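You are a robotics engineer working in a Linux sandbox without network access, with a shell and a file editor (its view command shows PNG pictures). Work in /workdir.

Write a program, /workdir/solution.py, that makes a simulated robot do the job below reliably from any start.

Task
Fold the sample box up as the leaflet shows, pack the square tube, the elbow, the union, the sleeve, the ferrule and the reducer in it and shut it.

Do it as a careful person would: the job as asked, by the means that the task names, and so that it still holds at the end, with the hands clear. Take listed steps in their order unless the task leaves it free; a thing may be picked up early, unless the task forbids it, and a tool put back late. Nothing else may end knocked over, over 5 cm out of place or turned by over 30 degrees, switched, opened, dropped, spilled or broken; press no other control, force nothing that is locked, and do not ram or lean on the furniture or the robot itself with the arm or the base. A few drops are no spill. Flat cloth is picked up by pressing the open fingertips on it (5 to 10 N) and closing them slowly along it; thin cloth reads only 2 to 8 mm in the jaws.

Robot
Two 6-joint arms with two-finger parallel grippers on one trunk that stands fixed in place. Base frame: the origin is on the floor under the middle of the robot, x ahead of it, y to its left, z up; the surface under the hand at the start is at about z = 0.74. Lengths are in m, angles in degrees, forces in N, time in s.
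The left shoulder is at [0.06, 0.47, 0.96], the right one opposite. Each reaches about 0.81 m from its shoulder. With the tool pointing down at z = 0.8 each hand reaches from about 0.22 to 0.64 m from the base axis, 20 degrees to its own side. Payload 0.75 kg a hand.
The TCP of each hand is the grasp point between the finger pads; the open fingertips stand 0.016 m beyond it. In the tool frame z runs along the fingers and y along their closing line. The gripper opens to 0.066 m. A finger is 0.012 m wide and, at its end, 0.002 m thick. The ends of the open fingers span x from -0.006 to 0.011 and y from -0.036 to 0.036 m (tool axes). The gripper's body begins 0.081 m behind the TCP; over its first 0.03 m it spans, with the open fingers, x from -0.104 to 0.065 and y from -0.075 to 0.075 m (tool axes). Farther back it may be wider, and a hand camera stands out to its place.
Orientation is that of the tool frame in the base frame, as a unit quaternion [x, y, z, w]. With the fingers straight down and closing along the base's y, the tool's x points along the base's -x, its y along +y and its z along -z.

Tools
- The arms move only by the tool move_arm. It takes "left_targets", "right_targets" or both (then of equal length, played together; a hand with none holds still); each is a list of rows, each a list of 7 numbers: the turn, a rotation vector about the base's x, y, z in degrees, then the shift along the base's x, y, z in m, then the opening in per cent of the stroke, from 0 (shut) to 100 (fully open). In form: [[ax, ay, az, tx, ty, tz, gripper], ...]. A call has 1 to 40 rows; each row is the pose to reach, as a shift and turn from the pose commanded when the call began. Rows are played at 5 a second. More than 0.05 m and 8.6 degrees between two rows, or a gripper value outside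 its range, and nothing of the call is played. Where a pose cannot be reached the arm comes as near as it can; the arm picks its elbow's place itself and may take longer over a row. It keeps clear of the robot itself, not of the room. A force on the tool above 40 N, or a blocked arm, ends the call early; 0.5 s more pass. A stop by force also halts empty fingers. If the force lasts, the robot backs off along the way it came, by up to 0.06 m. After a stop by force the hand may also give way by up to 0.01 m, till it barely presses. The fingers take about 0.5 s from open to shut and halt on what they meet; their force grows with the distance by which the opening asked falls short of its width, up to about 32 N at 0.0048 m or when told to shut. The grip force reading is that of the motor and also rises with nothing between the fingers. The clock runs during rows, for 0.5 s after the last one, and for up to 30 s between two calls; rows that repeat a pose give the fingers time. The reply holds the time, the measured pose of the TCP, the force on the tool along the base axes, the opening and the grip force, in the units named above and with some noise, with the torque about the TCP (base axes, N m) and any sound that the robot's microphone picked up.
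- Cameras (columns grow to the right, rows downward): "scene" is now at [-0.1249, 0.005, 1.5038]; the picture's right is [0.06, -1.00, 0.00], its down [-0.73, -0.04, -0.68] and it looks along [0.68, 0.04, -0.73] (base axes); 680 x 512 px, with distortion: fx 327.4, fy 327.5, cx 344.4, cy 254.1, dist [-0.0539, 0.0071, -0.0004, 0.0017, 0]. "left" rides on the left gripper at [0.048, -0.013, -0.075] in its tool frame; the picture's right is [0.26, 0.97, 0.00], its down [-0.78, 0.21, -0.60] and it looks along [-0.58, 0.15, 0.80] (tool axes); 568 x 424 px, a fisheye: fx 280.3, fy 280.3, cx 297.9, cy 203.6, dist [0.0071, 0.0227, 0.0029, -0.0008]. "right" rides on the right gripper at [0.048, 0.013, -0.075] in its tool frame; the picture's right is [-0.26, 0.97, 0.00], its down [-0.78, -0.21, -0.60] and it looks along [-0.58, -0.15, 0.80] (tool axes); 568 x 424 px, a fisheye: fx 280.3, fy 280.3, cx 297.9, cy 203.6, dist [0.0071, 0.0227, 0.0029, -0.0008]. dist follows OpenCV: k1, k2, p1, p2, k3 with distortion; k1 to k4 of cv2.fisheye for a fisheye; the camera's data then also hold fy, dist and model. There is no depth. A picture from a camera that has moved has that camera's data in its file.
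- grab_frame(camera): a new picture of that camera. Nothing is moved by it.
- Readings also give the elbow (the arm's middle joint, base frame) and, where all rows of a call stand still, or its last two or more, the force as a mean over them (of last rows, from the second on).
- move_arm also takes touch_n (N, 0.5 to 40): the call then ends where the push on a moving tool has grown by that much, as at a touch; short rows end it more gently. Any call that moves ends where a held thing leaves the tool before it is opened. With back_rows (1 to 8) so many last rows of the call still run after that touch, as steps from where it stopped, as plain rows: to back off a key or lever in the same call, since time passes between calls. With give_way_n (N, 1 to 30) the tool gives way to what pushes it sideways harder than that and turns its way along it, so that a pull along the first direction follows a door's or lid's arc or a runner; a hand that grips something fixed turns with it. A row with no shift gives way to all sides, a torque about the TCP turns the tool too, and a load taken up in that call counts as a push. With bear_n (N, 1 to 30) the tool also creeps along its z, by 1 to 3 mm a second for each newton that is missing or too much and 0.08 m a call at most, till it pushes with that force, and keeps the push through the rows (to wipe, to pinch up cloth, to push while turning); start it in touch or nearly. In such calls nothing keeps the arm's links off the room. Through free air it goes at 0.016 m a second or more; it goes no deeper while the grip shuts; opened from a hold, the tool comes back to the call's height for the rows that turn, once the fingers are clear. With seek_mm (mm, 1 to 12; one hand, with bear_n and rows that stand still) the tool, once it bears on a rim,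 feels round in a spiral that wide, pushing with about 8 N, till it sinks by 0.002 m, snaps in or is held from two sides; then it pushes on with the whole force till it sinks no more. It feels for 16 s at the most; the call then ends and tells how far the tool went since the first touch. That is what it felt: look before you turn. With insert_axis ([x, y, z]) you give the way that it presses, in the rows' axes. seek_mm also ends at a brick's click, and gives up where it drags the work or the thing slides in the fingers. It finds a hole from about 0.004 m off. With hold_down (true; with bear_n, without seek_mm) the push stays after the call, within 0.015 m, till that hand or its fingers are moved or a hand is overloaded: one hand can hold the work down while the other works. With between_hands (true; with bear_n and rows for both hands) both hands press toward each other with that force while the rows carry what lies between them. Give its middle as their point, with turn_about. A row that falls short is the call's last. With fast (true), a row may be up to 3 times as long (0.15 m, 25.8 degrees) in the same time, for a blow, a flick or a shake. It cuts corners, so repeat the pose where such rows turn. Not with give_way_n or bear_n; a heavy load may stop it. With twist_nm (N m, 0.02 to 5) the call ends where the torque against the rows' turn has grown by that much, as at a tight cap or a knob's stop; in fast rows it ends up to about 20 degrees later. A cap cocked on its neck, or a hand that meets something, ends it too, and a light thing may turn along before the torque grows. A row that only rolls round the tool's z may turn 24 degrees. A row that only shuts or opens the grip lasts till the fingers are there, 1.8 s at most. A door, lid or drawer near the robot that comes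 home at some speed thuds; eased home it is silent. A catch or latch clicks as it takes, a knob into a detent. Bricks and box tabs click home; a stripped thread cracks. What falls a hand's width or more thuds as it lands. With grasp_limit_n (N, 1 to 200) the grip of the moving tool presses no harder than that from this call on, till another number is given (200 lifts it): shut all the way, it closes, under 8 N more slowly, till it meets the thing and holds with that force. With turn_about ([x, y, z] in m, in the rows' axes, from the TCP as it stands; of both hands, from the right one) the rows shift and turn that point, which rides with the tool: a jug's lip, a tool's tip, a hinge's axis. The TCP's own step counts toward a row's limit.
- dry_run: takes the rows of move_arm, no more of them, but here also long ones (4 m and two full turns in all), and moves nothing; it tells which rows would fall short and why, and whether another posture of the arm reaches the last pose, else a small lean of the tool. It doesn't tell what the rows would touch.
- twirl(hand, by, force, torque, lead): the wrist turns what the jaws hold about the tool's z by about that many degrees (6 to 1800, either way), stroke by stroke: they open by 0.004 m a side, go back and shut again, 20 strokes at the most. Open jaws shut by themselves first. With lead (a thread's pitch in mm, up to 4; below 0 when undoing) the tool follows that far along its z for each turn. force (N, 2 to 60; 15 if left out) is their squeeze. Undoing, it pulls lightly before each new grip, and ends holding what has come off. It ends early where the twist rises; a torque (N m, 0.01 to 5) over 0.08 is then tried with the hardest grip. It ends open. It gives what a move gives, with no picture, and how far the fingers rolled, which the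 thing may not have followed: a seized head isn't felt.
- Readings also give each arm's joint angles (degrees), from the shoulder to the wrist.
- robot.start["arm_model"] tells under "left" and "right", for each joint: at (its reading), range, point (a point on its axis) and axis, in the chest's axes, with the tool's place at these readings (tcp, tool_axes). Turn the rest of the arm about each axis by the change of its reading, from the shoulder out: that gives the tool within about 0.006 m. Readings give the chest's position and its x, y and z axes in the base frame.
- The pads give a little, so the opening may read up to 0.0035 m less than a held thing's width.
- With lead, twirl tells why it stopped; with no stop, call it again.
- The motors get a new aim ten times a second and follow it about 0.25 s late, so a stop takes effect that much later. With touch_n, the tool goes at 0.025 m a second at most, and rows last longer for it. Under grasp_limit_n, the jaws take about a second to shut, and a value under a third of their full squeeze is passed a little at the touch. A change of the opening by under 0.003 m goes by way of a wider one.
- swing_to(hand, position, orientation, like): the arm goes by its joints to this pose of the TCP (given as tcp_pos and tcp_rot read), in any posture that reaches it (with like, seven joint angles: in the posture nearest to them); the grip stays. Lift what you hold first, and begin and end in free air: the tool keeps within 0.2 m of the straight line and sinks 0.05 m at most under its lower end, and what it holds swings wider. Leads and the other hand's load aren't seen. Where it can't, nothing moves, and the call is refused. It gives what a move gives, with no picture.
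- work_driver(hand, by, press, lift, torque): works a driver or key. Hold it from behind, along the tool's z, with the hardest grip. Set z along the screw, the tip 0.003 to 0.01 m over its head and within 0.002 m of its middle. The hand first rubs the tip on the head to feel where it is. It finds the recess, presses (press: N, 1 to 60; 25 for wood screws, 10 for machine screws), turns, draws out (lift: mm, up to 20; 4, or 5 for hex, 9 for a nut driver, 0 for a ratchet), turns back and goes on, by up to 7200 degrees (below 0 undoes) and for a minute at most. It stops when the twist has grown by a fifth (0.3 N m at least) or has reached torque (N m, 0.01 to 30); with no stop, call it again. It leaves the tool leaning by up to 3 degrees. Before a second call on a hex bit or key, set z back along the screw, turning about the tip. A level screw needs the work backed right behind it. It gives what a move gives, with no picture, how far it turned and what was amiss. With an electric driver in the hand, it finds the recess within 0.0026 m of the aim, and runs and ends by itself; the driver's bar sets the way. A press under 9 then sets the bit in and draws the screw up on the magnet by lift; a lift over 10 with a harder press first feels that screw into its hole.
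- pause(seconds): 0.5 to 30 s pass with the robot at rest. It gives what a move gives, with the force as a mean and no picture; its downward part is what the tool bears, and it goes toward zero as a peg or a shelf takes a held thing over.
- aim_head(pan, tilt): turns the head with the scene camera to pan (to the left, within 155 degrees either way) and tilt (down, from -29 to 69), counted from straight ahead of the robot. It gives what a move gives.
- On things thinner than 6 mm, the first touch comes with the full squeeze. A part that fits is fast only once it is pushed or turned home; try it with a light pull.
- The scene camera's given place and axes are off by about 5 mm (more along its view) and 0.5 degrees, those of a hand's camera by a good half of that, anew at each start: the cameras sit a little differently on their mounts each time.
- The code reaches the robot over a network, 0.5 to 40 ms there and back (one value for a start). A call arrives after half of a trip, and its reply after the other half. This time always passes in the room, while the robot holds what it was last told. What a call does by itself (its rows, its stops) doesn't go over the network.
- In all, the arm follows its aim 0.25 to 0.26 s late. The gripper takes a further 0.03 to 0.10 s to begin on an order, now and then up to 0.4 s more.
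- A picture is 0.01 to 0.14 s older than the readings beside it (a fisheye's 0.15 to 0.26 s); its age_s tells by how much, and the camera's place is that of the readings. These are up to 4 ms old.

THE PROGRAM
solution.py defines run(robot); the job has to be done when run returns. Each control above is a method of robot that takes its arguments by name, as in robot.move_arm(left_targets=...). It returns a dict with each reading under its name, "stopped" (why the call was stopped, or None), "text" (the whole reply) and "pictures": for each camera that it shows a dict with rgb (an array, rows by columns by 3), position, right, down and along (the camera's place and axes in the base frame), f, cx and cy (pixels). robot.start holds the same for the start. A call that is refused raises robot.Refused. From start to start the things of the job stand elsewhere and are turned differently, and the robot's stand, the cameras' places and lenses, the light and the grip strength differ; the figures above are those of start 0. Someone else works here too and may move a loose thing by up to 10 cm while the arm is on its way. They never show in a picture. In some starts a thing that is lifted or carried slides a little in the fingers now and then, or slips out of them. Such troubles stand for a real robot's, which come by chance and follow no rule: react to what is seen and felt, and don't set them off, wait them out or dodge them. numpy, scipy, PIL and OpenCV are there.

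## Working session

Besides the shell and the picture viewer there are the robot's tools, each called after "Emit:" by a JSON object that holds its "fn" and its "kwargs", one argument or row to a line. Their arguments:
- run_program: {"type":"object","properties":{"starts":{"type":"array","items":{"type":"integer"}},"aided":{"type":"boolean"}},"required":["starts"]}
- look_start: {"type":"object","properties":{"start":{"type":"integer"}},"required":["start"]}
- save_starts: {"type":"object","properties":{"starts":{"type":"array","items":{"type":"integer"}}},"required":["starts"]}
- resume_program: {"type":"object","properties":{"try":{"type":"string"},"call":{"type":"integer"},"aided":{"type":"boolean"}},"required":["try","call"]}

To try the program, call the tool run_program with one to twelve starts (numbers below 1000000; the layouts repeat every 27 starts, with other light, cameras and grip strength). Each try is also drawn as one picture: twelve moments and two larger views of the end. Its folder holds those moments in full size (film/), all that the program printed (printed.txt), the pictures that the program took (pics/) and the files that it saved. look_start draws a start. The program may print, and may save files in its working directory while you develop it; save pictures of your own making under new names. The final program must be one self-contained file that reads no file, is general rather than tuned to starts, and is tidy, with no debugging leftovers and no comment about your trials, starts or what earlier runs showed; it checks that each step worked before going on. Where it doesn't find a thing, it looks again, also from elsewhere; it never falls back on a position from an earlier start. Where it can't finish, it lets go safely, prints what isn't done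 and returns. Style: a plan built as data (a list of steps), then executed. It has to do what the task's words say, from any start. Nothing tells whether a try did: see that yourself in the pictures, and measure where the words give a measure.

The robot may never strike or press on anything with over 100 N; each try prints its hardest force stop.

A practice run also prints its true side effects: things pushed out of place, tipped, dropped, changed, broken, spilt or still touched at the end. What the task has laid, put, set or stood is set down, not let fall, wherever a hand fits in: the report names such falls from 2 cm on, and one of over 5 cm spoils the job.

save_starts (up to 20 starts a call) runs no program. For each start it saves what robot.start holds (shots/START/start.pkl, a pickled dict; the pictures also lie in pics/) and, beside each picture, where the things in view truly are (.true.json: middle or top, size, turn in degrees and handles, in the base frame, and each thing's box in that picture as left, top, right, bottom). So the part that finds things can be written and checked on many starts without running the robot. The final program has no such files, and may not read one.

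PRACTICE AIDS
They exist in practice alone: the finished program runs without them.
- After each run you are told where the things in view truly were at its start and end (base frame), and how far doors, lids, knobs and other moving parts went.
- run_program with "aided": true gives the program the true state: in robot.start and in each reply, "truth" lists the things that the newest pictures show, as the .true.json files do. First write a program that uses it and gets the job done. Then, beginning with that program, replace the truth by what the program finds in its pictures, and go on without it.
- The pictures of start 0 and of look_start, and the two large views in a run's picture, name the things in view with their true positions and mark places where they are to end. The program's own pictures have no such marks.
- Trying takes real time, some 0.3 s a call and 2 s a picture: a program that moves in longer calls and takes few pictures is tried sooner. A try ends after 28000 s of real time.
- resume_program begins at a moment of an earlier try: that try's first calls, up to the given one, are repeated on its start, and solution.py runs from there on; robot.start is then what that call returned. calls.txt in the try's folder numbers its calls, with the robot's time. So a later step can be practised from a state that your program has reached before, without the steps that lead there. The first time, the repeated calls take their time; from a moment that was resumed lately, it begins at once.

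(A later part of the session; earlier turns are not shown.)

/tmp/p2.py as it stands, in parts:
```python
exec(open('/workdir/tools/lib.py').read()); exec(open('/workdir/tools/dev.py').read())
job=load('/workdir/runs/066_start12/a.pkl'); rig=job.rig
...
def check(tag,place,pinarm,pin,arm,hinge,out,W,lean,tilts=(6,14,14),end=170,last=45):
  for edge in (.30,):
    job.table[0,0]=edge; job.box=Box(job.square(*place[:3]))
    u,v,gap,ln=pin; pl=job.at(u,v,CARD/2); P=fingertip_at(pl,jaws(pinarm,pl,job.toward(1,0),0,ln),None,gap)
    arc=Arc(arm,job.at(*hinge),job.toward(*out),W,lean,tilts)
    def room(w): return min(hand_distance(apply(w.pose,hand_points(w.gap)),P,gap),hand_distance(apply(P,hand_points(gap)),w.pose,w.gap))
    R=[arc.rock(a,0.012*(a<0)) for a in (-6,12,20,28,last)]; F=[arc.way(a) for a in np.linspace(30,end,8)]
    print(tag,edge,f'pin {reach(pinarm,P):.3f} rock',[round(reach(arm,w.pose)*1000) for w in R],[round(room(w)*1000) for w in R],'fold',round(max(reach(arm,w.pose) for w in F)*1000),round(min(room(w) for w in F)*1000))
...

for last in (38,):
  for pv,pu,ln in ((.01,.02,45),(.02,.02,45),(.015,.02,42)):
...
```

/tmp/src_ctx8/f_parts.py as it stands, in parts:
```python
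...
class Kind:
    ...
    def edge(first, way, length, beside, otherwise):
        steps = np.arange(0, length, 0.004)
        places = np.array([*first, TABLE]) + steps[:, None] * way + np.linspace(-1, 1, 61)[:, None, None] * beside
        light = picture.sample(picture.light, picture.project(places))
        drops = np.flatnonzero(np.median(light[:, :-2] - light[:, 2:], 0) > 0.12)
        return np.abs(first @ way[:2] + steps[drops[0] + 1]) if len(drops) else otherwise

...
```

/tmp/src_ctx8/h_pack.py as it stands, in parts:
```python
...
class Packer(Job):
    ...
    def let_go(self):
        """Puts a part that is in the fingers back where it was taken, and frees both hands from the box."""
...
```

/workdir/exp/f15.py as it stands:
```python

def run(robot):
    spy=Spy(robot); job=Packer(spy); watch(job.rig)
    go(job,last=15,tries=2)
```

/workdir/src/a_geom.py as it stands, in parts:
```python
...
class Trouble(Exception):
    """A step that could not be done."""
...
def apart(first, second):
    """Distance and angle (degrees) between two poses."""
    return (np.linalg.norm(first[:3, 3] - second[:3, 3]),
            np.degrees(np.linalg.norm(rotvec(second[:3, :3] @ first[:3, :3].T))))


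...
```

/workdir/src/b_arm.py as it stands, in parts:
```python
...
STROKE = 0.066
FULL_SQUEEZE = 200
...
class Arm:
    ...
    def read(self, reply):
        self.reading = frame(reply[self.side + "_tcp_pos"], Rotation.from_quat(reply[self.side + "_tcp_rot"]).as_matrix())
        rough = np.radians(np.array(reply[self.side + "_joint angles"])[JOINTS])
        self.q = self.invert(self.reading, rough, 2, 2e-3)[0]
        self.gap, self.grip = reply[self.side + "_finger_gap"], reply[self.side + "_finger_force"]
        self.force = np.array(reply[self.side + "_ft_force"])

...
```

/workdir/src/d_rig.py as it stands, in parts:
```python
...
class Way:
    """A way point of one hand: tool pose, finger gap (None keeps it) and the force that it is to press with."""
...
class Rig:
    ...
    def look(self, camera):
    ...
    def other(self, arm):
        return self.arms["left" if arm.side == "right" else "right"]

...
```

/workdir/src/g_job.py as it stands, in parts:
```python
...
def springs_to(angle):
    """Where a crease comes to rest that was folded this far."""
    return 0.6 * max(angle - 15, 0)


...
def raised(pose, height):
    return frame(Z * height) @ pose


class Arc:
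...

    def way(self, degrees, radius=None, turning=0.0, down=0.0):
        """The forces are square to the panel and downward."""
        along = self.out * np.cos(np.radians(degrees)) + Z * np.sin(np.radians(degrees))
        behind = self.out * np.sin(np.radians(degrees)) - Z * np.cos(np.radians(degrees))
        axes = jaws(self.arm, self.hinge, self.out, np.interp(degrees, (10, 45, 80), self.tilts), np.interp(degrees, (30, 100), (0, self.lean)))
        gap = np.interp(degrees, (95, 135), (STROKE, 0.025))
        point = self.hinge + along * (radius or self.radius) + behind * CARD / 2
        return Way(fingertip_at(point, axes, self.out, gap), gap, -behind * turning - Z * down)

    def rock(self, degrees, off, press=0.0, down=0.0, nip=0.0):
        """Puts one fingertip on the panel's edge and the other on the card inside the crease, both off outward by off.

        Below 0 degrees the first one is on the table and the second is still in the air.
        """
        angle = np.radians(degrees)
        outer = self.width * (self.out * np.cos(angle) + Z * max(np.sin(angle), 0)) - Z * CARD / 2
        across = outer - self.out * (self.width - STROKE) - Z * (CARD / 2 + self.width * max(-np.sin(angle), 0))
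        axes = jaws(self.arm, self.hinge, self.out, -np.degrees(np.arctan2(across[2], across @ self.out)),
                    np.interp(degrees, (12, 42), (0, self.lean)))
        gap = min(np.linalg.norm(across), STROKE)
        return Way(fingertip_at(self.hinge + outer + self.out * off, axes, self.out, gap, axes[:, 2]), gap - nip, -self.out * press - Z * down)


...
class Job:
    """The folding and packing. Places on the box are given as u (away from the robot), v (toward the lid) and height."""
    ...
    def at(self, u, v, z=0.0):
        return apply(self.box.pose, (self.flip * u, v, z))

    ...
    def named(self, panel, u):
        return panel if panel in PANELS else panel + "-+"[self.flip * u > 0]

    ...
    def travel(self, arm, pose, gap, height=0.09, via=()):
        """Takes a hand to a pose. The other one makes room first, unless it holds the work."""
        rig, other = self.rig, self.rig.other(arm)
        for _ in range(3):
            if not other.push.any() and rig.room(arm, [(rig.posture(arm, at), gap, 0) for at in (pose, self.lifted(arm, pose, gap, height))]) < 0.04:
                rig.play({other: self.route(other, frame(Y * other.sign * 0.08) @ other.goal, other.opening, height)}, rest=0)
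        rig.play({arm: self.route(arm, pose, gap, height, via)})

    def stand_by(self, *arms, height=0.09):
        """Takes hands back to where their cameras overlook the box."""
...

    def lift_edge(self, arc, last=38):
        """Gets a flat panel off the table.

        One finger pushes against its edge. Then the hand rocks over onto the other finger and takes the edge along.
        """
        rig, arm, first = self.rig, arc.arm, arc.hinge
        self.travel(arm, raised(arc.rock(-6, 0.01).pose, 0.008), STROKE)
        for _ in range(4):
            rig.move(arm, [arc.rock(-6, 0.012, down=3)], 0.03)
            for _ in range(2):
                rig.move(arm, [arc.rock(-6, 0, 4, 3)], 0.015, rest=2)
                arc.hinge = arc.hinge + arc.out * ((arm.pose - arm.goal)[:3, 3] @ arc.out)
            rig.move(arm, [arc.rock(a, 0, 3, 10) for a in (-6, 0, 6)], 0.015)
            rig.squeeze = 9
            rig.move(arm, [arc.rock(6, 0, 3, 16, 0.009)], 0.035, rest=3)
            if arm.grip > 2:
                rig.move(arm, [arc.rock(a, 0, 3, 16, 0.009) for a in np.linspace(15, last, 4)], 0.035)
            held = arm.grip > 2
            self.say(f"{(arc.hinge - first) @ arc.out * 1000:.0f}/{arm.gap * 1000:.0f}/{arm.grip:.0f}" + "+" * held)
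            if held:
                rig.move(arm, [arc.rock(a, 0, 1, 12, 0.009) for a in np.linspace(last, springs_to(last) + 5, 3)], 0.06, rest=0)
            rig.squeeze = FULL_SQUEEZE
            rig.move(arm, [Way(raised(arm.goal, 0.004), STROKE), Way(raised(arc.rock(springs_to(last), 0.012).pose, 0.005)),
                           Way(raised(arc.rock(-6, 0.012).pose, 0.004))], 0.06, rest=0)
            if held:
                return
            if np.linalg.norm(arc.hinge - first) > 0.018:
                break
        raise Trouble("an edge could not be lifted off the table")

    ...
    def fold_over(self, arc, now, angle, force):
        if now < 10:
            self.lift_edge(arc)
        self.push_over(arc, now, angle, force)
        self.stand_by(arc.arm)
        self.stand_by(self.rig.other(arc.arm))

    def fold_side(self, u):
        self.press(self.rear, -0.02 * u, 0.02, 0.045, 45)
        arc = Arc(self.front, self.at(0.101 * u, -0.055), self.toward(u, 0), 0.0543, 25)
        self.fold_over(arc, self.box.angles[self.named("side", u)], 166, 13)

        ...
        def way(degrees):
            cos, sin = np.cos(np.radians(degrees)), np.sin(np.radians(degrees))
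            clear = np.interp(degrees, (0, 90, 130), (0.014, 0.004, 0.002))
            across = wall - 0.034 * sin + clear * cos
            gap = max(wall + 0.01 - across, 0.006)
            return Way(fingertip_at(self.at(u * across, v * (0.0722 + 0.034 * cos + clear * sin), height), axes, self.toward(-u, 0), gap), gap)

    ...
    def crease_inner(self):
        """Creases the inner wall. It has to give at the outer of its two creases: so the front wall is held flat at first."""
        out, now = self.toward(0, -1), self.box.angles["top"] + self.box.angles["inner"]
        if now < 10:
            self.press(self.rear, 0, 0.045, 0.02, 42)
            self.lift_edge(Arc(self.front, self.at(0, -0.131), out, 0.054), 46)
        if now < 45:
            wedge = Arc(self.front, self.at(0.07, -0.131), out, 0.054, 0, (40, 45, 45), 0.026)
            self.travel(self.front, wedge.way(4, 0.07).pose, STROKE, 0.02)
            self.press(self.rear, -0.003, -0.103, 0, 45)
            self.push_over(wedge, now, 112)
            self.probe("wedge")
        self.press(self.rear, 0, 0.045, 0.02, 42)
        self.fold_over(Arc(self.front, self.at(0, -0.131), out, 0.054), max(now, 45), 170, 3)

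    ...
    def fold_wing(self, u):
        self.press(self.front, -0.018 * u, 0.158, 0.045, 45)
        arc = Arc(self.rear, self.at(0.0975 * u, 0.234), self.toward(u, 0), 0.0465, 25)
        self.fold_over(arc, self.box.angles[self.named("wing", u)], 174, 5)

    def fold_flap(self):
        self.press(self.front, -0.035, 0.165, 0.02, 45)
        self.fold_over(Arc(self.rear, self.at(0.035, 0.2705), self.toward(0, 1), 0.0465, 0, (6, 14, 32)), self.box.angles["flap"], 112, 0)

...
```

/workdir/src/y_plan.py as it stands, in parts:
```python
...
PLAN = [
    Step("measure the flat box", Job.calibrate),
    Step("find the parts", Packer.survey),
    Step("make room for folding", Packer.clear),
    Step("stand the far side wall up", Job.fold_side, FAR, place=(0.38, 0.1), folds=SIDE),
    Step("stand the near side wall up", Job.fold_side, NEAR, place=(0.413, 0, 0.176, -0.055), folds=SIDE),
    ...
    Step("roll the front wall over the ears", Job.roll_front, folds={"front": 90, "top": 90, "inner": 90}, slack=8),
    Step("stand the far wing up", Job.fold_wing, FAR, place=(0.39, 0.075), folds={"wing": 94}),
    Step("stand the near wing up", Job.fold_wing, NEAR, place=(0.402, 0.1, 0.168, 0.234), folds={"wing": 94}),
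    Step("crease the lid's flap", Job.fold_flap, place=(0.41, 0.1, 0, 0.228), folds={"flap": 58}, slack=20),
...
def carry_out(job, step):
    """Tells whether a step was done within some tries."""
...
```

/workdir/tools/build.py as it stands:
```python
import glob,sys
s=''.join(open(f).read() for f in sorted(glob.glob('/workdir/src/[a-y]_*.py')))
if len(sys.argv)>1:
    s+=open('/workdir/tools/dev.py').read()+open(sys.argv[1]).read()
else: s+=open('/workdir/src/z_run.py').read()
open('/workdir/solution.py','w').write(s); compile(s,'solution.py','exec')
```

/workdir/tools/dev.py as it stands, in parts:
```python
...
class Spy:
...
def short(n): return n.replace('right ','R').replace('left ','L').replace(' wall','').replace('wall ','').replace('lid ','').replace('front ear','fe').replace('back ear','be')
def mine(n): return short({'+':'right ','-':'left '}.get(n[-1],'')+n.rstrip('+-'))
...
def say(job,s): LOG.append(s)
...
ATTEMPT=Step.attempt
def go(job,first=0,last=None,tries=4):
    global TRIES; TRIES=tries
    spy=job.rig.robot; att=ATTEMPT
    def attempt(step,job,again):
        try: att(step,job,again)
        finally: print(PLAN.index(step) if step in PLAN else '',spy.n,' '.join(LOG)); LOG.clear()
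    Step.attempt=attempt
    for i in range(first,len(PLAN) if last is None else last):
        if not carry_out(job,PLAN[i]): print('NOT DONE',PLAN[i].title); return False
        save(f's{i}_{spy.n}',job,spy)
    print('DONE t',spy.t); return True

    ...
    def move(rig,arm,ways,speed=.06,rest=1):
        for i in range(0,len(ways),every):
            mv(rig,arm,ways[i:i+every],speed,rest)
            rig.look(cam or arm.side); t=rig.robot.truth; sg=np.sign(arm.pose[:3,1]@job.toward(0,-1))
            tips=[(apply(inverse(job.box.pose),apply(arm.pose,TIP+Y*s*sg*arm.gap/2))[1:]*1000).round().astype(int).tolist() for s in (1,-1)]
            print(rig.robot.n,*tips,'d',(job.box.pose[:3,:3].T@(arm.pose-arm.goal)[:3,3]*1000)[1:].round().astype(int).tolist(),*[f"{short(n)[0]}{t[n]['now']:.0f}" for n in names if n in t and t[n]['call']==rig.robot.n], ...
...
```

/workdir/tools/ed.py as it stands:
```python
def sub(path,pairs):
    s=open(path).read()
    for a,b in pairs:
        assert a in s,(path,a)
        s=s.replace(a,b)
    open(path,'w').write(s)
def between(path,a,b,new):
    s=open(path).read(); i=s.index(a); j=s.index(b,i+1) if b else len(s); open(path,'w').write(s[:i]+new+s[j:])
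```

Emit:
{"fn": "run_program", "kwargs": {
  "starts": [12,10,7],
  "aided": true
}}

```text
start 12: the program ran to its end; ended at 580 s after 256 calls; force stops 2, the hardest at 40 N; side effects: sample box is still touched; sample box front is still touched; picture: runs/076_start12/film.png
truly, at the start (base frame, m): sample box middle [0.409, 0.037, 0.741], turned -180.0 degrees; square tube middle [0.642, 0.426, 0.75], turned 44.0 degrees; sample box inside top [0.409, 0.036, 0.742], turned -180.0 degrees; elbow middle [0.422, 0.386, 0.752], turned -74.0 degrees; union middle [0.674, 0.343, 0.755], turned -92.0 degrees; sleeve middle [0.631, -0.371, 0.75], turned 3.0 degrees; ferrule middle [0.408, -0.326, 0.751], turned -142.0 degrees; reducer middle [0.309, -0.344, 0.755], turned -159.0 degrees; sample box inner wall middle [0.408, 0.198, 0.741], turned to -0.0 degrees (shut 90.0, open 0.0); sample box wall top middle [0.408, 0.169, 0.741], turned to -0.0 degrees (shut 90.0, open 0.0); sample box front wall middle [0.408, 0.139, 0.741], turned to -0.0 degrees (shut 90.0, open 0.0); sample box right lid wing middle [0.292, -0.167, 0.741], turned to 0.0 degrees (shut 90.0, open 0.0); sample box right front ear middle [0.281, 0.138, 0.741], turned to -0.0 degrees (shut 90.0, open 0.0); sample box right back ear middle [0.282, -0.064, 0.741], turned to 0.0 degrees (shut 90.0, open 0.0); sample box lid middle [0.41, -0.162, 0.741], turned to 0.0 degrees (shut 90.0, open 0.0); sample box back wall middle [0.41, -0.064, 0.741], turned to -0.0 degrees (shut 90.0, open 0.0)
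truly, at the end (base frame, m): sample box middle [0.411, 0.02, 0.741], turned -179.0 degrees; square tube middle [0.642, 0.426, 0.75], turned 44.0 degrees; sample box inside top [0.411, 0.019, 0.742], turned -179.0 degrees; elbow middle [0.422, 0.386, 0.752], turned -74.0 degrees; union middle [0.674, 0.343, 0.755], turned -92.0 degrees; sleeve middle [0.631, -0.371, 0.75], turned 3.0 degrees; ferrule middle [0.447, -0.396, 0.751], turned -171.0 degrees; reducer middle [0.349, -0.415, 0.755], turned 171.0 degrees; sample box inner wall middle [0.408, 0.169, 0.763], turned to 45.9 degrees (shut 90.0, open 0.0); sample box wall top middle [0.408, 0.151, 0.741], turned to 8.1 degrees (shut 90.0, open 0.0); sample box front wall middle [0.409, 0.122, 0.741], turned to -0.1 degrees (shut 90.0, open 0.0); sample box back wall middle [0.413, -0.082, 0.741], turned to 0.2 degrees (shut 90.0, open 0.0); sample box left back ear middle [0.489, -0.05, 0.771], turned to 90.9 degrees (shut 90.0, open 0.0); sample box right back ear middle [0.338, -0.053, 0.771], turned to 91.1 degrees (shut 90.0, open 0.0); sample box left front ear middle [0.485, 0.093, 0.771], turned to 92.1 degrees (shut 90.0, open 0.0); sample box right front ear middle [0.335, 0.09, 0.771], turned to 90.5 degrees (shut 90.0, open 0.0)
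truly, parts that move: sample box inner wall turns from 90 (shut) to 0 (open) degrees: -0 at the start, -0 to 46 on the way, 45.9 at the end; sample box wall top turns from 90 (shut) to 0 (open) degrees: -0 at the start, -0.1 to 8.1 on the way, 8.1 at the end; sample box front wall turns from 90 (shut) to 0 (open) degrees: -0 at the start, -0.2 to 0.3 on the way, -0.1 at the end; sample box right lid wing turns from 90 (shut) to 0 (open) degrees: 0 at the start, 0 to 0.2 on the way, 0.2 at the end; sample box right front ear turns from 90 (shut) to 0 (open) degrees: -0 at the start, -57.9 to 172 on the way, 90.5 at the end; sample box right back ear turns from 90 (shut) to 0 (open) degrees: 0 at the start, -57.8 to 172 on the way, 91.1 at the end; sample box lid turns from 90 (shut) to 0 (open) degrees: 0 at the start, -0.2 to 0.2 on the way, -0.2 at the end; sample box back wall turns from 90 (shut) to 0 (open) degrees: -0 at the start, -0.3 to 0.2 on the way, 0.2 at the end
0 27 
1 29 <29 squ 0.84 e8 elb 1.20 e3 uni 1.04 e5 sle 1.17 e5 fer 1.09 e3 red 1.42 e3>
2 47 (31 red 1.08 d3 e1) gap 40.8 gap 40.8 (38 red 1.48 d2 e1) (40 fer 0.94 d3 e2) gap 24.1 gap 24.1 (47 fer 1.05 d3 e2)
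   new 71 {'left hand out of reach, approached as far as the arm can': "row 2 (row 2: the arm can't take that pose from this posture; short by 0.024 m and 6.0 degrees)"}
  [71 move_arm] left hand out of reach, approached as far as the arm can: row 2 (row 2: the arm can't take that pose from this posture; short by 0.024 m and 6.0 degrees)
3 71 [53 0.88] -4/53/0 -10/56/6+
stand the far side wall up: a pose was out of reach
3 102 [79 0.92 moved 15 6 Lside 18 Lfe -0 Lbe -1] [85 0.88] [91 0.85] [102 0.94 Lside 85 Lfe -28 Lbe -32]
4 146 [108 0.91 Lfe -28/-26] [114 0.91] -1/53/0 -2/53/0 -3/54/0 -4/53/0
stand the near side wall up: an edge could not be lifted off the table
4 183 [151 0.95 Rside 1 Rfe 0/0 Rbe -0] [157 0.90 Lbe -28/-27] -0/53/0 -1/62/7+ [183 0.93 Rside 83 Rfe -28/-28 Rbe -30/-31]
5 200 [189 0.89] [200 0.91 Lfe 94]
6 210 [210 0.88 Rfe 91/91]
7 220 [220 0.86 Lbe 91]
8 230 [230 0.89 Rbe 90/91]
  [239 move_arm] stopped in row 16 (left hand): the force on the tool passed its limit at 40 N 
9 239 
crease the inner wall: stopped in row 16 (left hand): the force on the tool passed its limit at 40 N (the readings are from after the stop); the commanded pose is now the measured one
  [256 move_arm] stopped in row 16 (left hand): the force on the tool passed its limit at 40 N 
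9 256 [247 0.87 top 4/0 inner 6/10]
crease the inner wall: stopped in row 16 (left hand): the force on the tool passed its limit at 40 N (the readings are from after the stop); the commanded pose is now the measured one
NOT DONE crease the inner wall

start 10: the program ran to its end; ended at 515 s after 227 calls; force stops 2, the hardest at 40 N; side effects: sample box is still touched; sample box front is still touched; sample box inner is still touched; picture: runs/076_start10/film.png
truly, at the start (base frame, m): sample box middle [0.416, -0.04, 0.741], turned 28.0 degrees; square tube middle [0.338, 0.325, 0.75], turned -141.0 degrees; sample box inside top [0.415, -0.039, 0.742], turned 28.0 degrees; elbow middle [0.563, 0.3, 0.752], turned -120.0 degrees; union middle [0.638, -0.095, 0.755], turned 57.0 degrees; sleeve middle [0.312, -0.533, 0.75], turned -92.0 degrees; ferrule middle [0.474, -0.352, 0.751], turned 138.0 degrees; reducer middle [0.349, -0.43, 0.755], turned 151.0 degrees; sample box back wall middle [0.368, 0.049, 0.741], turned to -0.0 degrees (shut 90.0, open 0.0); sample box lid middle [0.321, 0.135, 0.741], turned to -0.0 degrees (shut 90.0, open 0.0); sample box right lid wing middle [0.423, 0.195, 0.741], turned to 0.0 degrees (shut 90.0, open 0.0); sample box left lid wing middle [0.215, 0.082, 0.741], turned to 0.0 degrees (shut 90.0, open 0.0); sample box right back ear middle [0.48, 0.109, 0.741], turned to 0.0 degrees (shut 90.0, open 0.0); sample box left back ear middle [0.255, -0.012, 0.741], turned to 0.0 degrees (shut 90.0, open 0.0); sample box lid flap middle [0.276, 0.218, 0.741], turned to 0.0 degrees (shut 90.0, open 0.0); sample box right side middle [0.529, 0.021, 0.741], turned to -0.0 degrees (shut 90.0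, open 0.0)
truly, at the end (base frame, m): sample box middle [0.407, -0.015, 0.741], turned 1.0 degrees; square tube middle [0.35, 0.357, 0.75], turned 179.0 degrees; sample box inside top [0.407, -0.014, 0.742], turned 1.0 degrees; elbow middle [0.566, 0.384, 0.752], turned -47.0 degrees; union middle [0.58, -0.367, 0.755], turned 30.0 degrees; sleeve middle [0.312, -0.533, 0.75], turned -92.0 degrees; ferrule middle [0.48, -0.364, 0.751], turned 123.0 degrees; reducer middle [0.349, -0.43, 0.755], turned 151.0 degrees; sample box inner wall middle [0.411, -0.171, 0.757], turned to 24.1 degrees (shut 90.0, open 0.0); sample box wall top middle [0.411, -0.146, 0.741], turned to 10.8 degrees (shut 90.0, open 0.0); sample box front wall middle [0.41, -0.117, 0.741], turned to -0.1 degrees (shut 90.0, open 0.0); sample box back wall middle [0.405, 0.086, 0.741], turned to 0.1 degrees (shut 90.0, open 0.0); sample box left back ear middle [0.331, 0.054, 0.771], turned to 90.9 degrees (shut 90.0, open 0.0); sample box right back ear middle [0.483, 0.058, 0.772], turned to 90.7 degrees (shut 90.0, open 0.0); sample box left front ear middle [0.334, -0.089, 0.771], turned to 90.2 degrees (shut 90.0, open 0.0); sample box right front ear middle [0.486, -0.086, 0.772], turned to 89.9 degrees (shut 90.0, open 0.0)
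truly, parts that move: sample box back wall turns from 90 (shut) to 0 (open) degrees: -0 at the start, -0.1 to 0.2 on the way, 0.1 at the end; sample box lid turns from 90 (shut) to 0 (open) degrees: -0 at the start, -0.1 to 0.1 on the way, -0.1 at the end; sample box right lid wing turns from 90 (shut) to 0 (open) degrees: 0 at the start, 0 to 0.3 on the way, 0.3 at the end; sample box left lid wing turns from 90 (shut) to 0 (open) degrees: 0 at the start, 0 to 0.3 on the way, 0.3 at the end; sample box right back ear turns from 90 (shut) to 0 (open) degrees: 0 at the start, -31.7 to 172 on the way, 90.7 at the end; sample box left back ear turns from 90 (shut) to 0 (open) degrees: 0 at the start, -58.8 to 172 on the way, 90.9 at the end; sample box lid flap turns from 90 (shut) to 0 (open) degrees: 0 at the start, 0 to 0.3 on the way, 0.3 at the end; sample box right side turns from 90 (shut) to 0 (open) degrees: -0 at the start, -0 to 152.4 on the way, 79.9 at the end
0 27 
1 29 <29 squ 0.83 e4 elb 1.03 e10 uni 1.10 e7 sle 1.11 e9 fer 1.15 e9 red 1.63 e9>
2 65 (31 fer 1.28 d3 e8) gap 24.2 gap 24.2 (38 fer 1.38 d1 e9) (40 squ 0.79 d1 e4) gap 19.2 gap 19.2 (47 squ 0.88 d1 e4) (49 elb 1.53 d4 e7) gap 23.3 gap 23.3 (56 elb 1.43 d4 e10) (58 uni 1.12 d1 e9) gap 33.8 gap 33.8 (65 uni 0.78 d2 e10)
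3 109 [71 0.84] [77 0.86] [83 0.85] -4/54/0 -8/56/6+ [109 0.92 Rside 81 Rfe -19 Rbe -18]
4 147 [115 0.86 Rfe -18/-16] [121 0.86] -1/52/0 -3/63/9+ [147 0.90 Lside 83 Lfe -28/-28 Lbe -31/-31]
5 164 [153 0.86 Rbe -17/-16] [164 0.89 Rfe 92]
6 174 [174 0.89 Lfe 89/91]
7 184 [184 0.88 Rbe 91]
8 194 [194 0.88 Lbe 92/91]
  [210 move_arm] stopped in row 13 (right hand): the force on the tool passed its limit at 40 N 
9 210 -0/52/0
crease the inner wall: stopped in row 13 (right hand): the force on the tool passed its limit at 40 N (the readings are from after the stop); the commanded pose is now the measured one
  [227 move_arm] stopped in row 11 (right hand): the force on the tool passed its limit at 40 N 
9 227 [218 0.88 top 2/-1]
crease the inner wall: stopped in row 11 (right hand): the force on the tool passed its limit at 40 N (the readings are from after the stop); the commanded pose is now the measured one
NOT DONE crease the inner wall

start 7: the program ran to its end; ended at 544 s after 238 calls; force stops 2, the hardest at 45 N; side effects: sample box is still touched; sample box front is still touched; sample box inner is still touched; picture: runs/076_start7/film.png
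truly, at the start (base frame, m): sample box middle [0.442, 0.01, 0.741], turned 180.0 degrees; square tube middle [0.298, 0.448, 0.75], turned -30.0 degrees; sample box inside top [0.442, 0.009, 0.742], turned 180.0 degrees; elbow middle [0.475, 0.386, 0.752], turned -103.0 degrees; union middle [0.596, 0.264, 0.755], turned 92.0 degrees; sleeve middle [0.518, -0.3, 0.752], turned 121.0 degrees; ferrule middle [0.389, -0.353, 0.751], turned -144.0 degrees; reducer middle [0.466, -0.507, 0.755], turned -48.0 degrees; sample box lid middle [0.441, -0.19, 0.741], turned to 0.0 degrees (shut 90.0, open 0.0); sample box right lid wing middle [0.323, -0.193, 0.741], turned to -0.0 degrees (shut 90.0, open 0.0); sample box back wall middle [0.442, -0.092, 0.741], turned to -0.0 degrees (shut 90.0, open 0.0); sample box right back ear middle [0.314, -0.091, 0.741], turned to -0.0 degrees (shut 90.0, open 0.0); sample box lid flap middle [0.441, -0.284, 0.741], turned to -0.0 degrees (shut 90.0, open 0.0); sample box right front ear middle [0.315, 0.112, 0.741], turned to -0.0 degrees (shut 90.0, open 0.0); sample box left lid wing middle [0.56, -0.194, 0.741], turned to 0.0 degrees (shut 90.0, open 0.0); sample box right side middle [0.314, 0.01, 0.741], turned to -0.0 degrees (shut 90.0, open 0.0)
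truly, at the end (base frame, m): sample box middle [0.414, 0.025, 0.741], turned -179.0 degrees; square tube middle [0.298, 0.448, 0.75], turned -30.0 degrees; sample box inside top [0.414, 0.024, 0.742], turned -179.0 degrees; elbow middle [0.475, 0.386, 0.752], turned -103.0 degrees; union middle [0.577, 0.355, 0.755], turned 0.0 degrees; sleeve middle [0.526, -0.387, 0.75], turned 109.0 degrees; ferrule middle [0.387, -0.387, 0.751], turned -161.0 degrees; reducer middle [0.466, -0.507, 0.755], turned -48.0 degrees; sample box inner wall middle [0.411, 0.18, 0.758], turned to 24.8 degrees (shut 90.0, open 0.0); sample box wall top middle [0.411, 0.156, 0.741], turned to 12.5 degrees (shut 90.0, open 0.0); sample box front wall middle [0.412, 0.127, 0.741], turned to -0.1 degrees (shut 90.0, open 0.0); sample box back wall middle [0.416, -0.076, 0.741], turned to 0.1 degrees (shut 90.0, open 0.0); sample box left back ear middle [0.492, -0.045, 0.772], turned to 91.1 degrees (shut 90.0, open 0.0); sample box right back ear middle [0.34, -0.048, 0.771], turned to 90.6 degrees (shut 90.0, open 0.0); sample box left front ear middle [0.489, 0.099, 0.772], turned to 90.5 degrees (shut 90.0, open 0.0); sample box right front ear middle [0.338, 0.096, 0.771], turned to 90.2 degrees (shut 90.0, open 0.0)
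truly, parts that move: sample box lid turns from 90 (shut) to 0 (open) degrees: 0 at the start, -0.2 to 0.2 on the way, -0.2 at the end; sample box right lid wing turns from 90 (shut) to 0 (open) degrees: -0 at the start, -0 to 0.3 on the way, 0.3 at the end; sample box back wall turns from 90 (shut) to 0 (open) degrees: -0 at the start, -0.2 to 0.2 on the way, 0.1 at the end; sample box right back ear turns from 90 (shut) to 0 (open) degrees: -0 at the start, -29.6 to 172 on the way, 90.6 at the end; sample box lid flap turns from 90 (shut) to 0 (open) degrees: -0 at the start, -0.1 to 0.4 on the way, 0.3 at the end; sample box right front ear turns from 90 (shut) to 0 (open) degrees: -0 at the start, -53.2 to 172 on the way, 90.2 at the end; sample box left lid wing turns from 90 (shut) to 0 (open) degrees: 0 at the start, 0 to 0.4 on the way, 0.3 at the end; sample box right side turns from 90 (shut) to 0 (open) degrees: -0 at the start, -0 to 158 on the way, 84 at the end
0 27 
1 29 <29 squ 0.78 e6 elb 1.04 e6 uni 0.97 e7 sle 1.00 e5 fer 1.12 e7 red 1.49 e7>
2 56 (31 fer 1.19 d4 e9) gap 24.1 gap 24.1 (38 fer 1.32 d4 e9) (40 sle 1.12 d4 e9) gap 31.0 gap 31.0 (47 sle 1.27 d4 e10) (49 uni 1.46 d3 e5) gap 32.4 gap 32.1 (56 uni 1.59 d3 e3)
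   new 79 {'left hand out of reach, approached as far as the arm can': "row 2 (row 2: the arm can't take that pose from this posture; short by 0.022 m and 7.0 degrees)"}
  [79 move_arm] left hand out of reach, approached as far as the arm can: row 2 (row 2: the arm can't take that pose from this posture; short by 0.022 m and 7.0 degrees)
3 79 [62 0.86] [68 0.87] -3/53/0
stand the far side wall up: a pose was out of reach
3 112 [87 0.94 Lside 2 Lfe 1 Lbe -0] [93 0.88] -3/59/5+ [112 0.95 Lside 83 Lfe -25 Lbe -24]
4 164 [118 0.88 Lfe -23/-20] [124 0.88 Lbe -23/-21] -1/54/0 -2/53/0 -4/52/0 -5/63/8+ [164 0.90 Rside 84 Rfe -27/-26 Rbe -29/-29]
5 181 [170 0.89] [181 0.91 Lfe 93]
6 191 [191 0.88 Rfe 91/91]
7 201 [201 0.87 Lbe 90]
8 211 [211 0.88 Rbe 91/91]
  [221 move_arm] stopped in row 2 (left hand): the force on the tool passed its limit at 45 N 
9 221 -1/52/0
crease the inner wall: stopped in row 2 (left hand): the force on the tool passed its limit at 45 N (the readings are from after the stop); the commanded pose is now the measured one
  [238 move_arm] stopped in row 13 (left hand): the force on the tool passed its limit at 40 N 
9 238 [229 0.88 top -3/1]
crease the inner wall: stopped in row 13 (left hand): the force on the tool passed its limit at 40 N (the readings are from after the stop); the commanded pose is now the measured one
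NOT DONE crease the inner wall
```

```bash
cd /workdir && cat > /tmp/e.py <<'EOF'
exec(open('/workdir/tools/ed.py').read())
between('/workdir/src/g_job.py','    def lift_edge(','    def fold_side(','''    def feel(self, arc, ways, *directions):
        """Moves in touch with the work, and corrects the arc's place in some directions by how far the hand is held off."""
        self.rig.move(arc.arm, ways, 0.025, rest=2)
        arc.hinge = arc.hinge + sum(way * (way @ (arc.arm.pose - arc.arm.goal)[:3, 3]) for way in directions)

    def lift_edge(self, arc, last=25):
        """Bends a flat panel up till its edge stays off the table.

        One finger pushes against the edge. Then the hand rocks over onto the other finger, pinches and takes the edge along.
        """
        rig, arm, first = self.rig, arc.arm, arc.hinge
        self.travel(arm, raised(arc.rock(-6, 0.01).pose, 0.008), STROKE)
        for _ in range(4):
            def note(tag):
                rig.look(arm.side); t = rig.robot.truth; d = arc.hinge - first
                self.say(f"{tag}:{d @ arc.out * 1000:.0f},{d[2] * 1000:.1f}" + (f" g{arm.gap * 1000:.0f}/{arm.grip:.0f}" if rig.squeeze < 99 else "") + "".join(f" ={v['now']:.0f}" for n, v in t.items() if n in self.watched and v["call"] == rig.robot.n and v["now"] > 0.5))
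            for _ in range(2):
                self.feel(arc, [arc.rock(-6, 0.01, down=4)], Z)
            for press in (6.5, 4.5):
                self.feel(arc, [arc.rock(-6, 0, press, 3)], arc.out)
                note("p")
            self.feel(arc, [arc.rock(a, 0, 3.5, 10) for a in (-6, 0, 6)], Z)
            note("r")
            rig.squeeze = 9
            for a in np.linspace(6, last, int(last / 6)):
                self.feel(arc, [arc.rock(a, 0, 3, 15, 0.011)] * (1 + (a == 6)), Z)
                note(f"{a:.0f}")
            held = arm.grip > 2
            self.say("+" if held else "FAIL")
            if held:
                rig.move(arm, [arc.rock(10, 0, 1, 8, 0.011)], 0.06, rest=0)
            rig.squeeze = FULL_SQUEEZE
            rig.move(arm, [Way(raised(arm.goal, 0.004), STROKE), Way(raised(arc.rock(8, 0.01).pose, 0.005)),
                           Way(raised(arc.rock(-6, 0.01).pose, 0.004))], 0.06, rest=0)
            if held:
                return
            if np.linalg.norm(arc.hinge - first) > 0.02:
                break
        raise Trouble("an edge could not be lifted off the table")

    def push_over(self, arc, now, angle, force=0.0):
        """Folds a raised panel from the angle that it has now so far over that it springs back to the one that it needs."""
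        first = np.clip(now - 25, 1, 50)
        if apart(arc.arm.goal, arc.way(first).pose)[0] > 0.07:
            self.travel(arc.arm, arc.way(first, arc.width + 0.01).pose, STROKE)
        ways = [arc.way(first + more, arc.width - less, press=press * (now < 25))
                for more, less, press in ((0, -0.01, 0), (0, 0.001, 3), (14, 0.002, 3), (29, 0.006, 2.5))]
        ways += [arc.way(a, turning=2) for a in np.linspace(first + 46, angle, 10)]
        self.rig.move(arc.arm, ways + [arc.way(angle, down=force)], 0.035, rest=2)
        self.rig.move(arc.arm, [arc.way(a) for a in np.linspace(angle, springs_to(angle) - 20, 6)], 0.06)

    def fold_over(self, arc, now, angle, force):
        if now < 8:
            self.lift_edge(arc)
        self.push_over(arc, now, angle, force)
        self.stand_by(arc.arm)
        self.stand_by(self.rig.other(arc.arm))

''')
sub('/workdir/src/g_job.py',[
('''radius=None, turning=0.0, down=0.0):
        """The forces are square to the panel and downward."""''','''radius=None, turning=0.0, down=0.0, press=0.0):
        """The forces are square to the panel, downward and along the panel."""'''),
("-behind * turning - Z * down)","-behind * turning - Z * down - along * press)"),
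("""-np.degrees(np.arctan2(across[2], across @ self.out)),
                    np.interp(degrees, (12, 42), (0, self.lean)))""","""-np.degrees(np.arctan2(across[2], across @ self.out)))"""),
("out, 0.054), 46)","out, 0.054), 36)"),
("        if now < 10:\n            self.press(self.rear, 0, 0.045","        if now < 8:\n            self.press(self.rear, 0, 0.045"),
])
sub('/workdir/src/y_plan.py',[("place=(0.38, 0.1)","place=(0.367, 0.1)"),("place=(0.39, 0.075)","place=(0.38, 0.075)")])
sub('/workdir/tools/dev.py',[("def go(job,first=0,last=None,tries=4):","Job.watched=()\ndef go(job,first=0,last=None,tries=4,onward=False):"),
("        if not carry_out(job,PLAN[i]): print('NOT DONE',PLAN[i].title); return False\n","""        n=[job.named(k,*PLAN[i].arguments[:1] or [0]) for k in PLAN[i].folds][:1]
        Job.watched=[k for k in spy.truth if n and short(k) in [mine(n[0])]+['inner']*(n[0]=='top')]
        if not carry_out(job,PLAN[i]):
            print('NOT DONE',PLAN[i].title)
            if not onward: return False
            job.let_go(); job.stand_by(job.front,job.rear)
""")])
EOF
python3 /tmp/e.py; cat > /tmp/p3.py <<'EOF'
exec(open('/tmp/p2.py').read().split("for last in")[0].replace('(-6,12,20,28,last)','(-6,6,12,18,last)'))
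check('far side',(.367,.1,0),R,(-.02,.02,.045,45),F,(.101,-.055),(1,0),.0543,25,last=25)
check('near side',(.413,0,.176),R,(.02,.02,.045,45),F,(-.101,-.055),(-1,0),.0543,25,last=25)
check('far wing',(.38,.075,0),F,(-.018,.158,.045,45),R,(.0975,.234),(1,0),.0465,25,last=25)
check('near wing',(.402,.1,.168),F,(.018,.158,.045,45),R,(-.0975,.234),(-1,0),.0465,25,last=25)
for pu,au,ln in ((0,0,0),(-.02,.02,0),(-.035,.035,0)):
  check(f'flap {pu} {au} {ln}',(.41,.1,0),F,(pu,.165,.02,45),R,(au,.2705),(0,1),.0465,ln,(6,14,32),112,25)
check('inner',(.415,.02,0),R,(0,.045,.02,42),F,(0,-.131),(0,-1),.054,0,last=36)
EOF
python3 /tmp/p3.py
```

```text
far side 0.3 pin 0.498 rock [563, 523, 508, 493, 477] [69, 40, 31, 23, 13] fold 553 48
near side 0.3 pin 0.534 rock [491, 519, 530, 542, 557] [69, 40, 31, 23, 13] fold 499 48
far wing 0.3 pin 0.509 rock [560, 524, 511, 498, 484] [55, 29, 22, 15, 10] fold 552 43
near wing 0.3 pin 0.574 rock [430, 458, 469, 481, 494] [55, 29, 22, 15, 10] fold 436 43
flap 0 0 0 0.3 pin 0.525 rock [434, 461, 472, 483, 496] [63, 37, 33, 29, 26] fold 440 42
flap -0.02 0.02 0 0.3 pin 0.512 rock [451, 477, 487, 498, 511] [63, 37, 33, 29, 26] fold 456 42
flap -0.035 0.035 0 0.3 pin 0.503 rock [463, 488, 499, 509, 522] [65, 41, 37, 34, 32] fold 469 46
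inner 0.3 pin 0.471 rock [444, 474, 487, 500, 542] [134, 101, 92, 84, 61] fold 479 64
```

```bash
cd /workdir && cat > /tmp/e.py <<'EOF'
exec(open('/workdir/tools/ed.py').read())
sub('/workdir/src/g_job.py',[
("-0.02 * u, 0.02, 0.045, 45)","-0.02 * u, 0.027, 0.045, 45)"),
("-0.018 * u, 0.158, 0.045, 45)","-0.018 * u, 0.156, 0.045, 45)"),
("0.0975 * u, 0.234)","0.0975 * u, 0.238)"),
("self.press(self.front, -0.035, 0.165, 0.02, 45)","self.press(self.front, 0, 0.165, 0.02, 45)"),
("self.at(0.035, 0.2705)","self.at(0, 0.2705)"),
])
EOF
python3 /tmp/e.py; sed -i 's/go(job,last=15,tries=2)/go(job,last=15,tries=1,onward=True)/' exp/f15.py; python3 tools/build.py exp/f15.py
```

```text
(no output)
```

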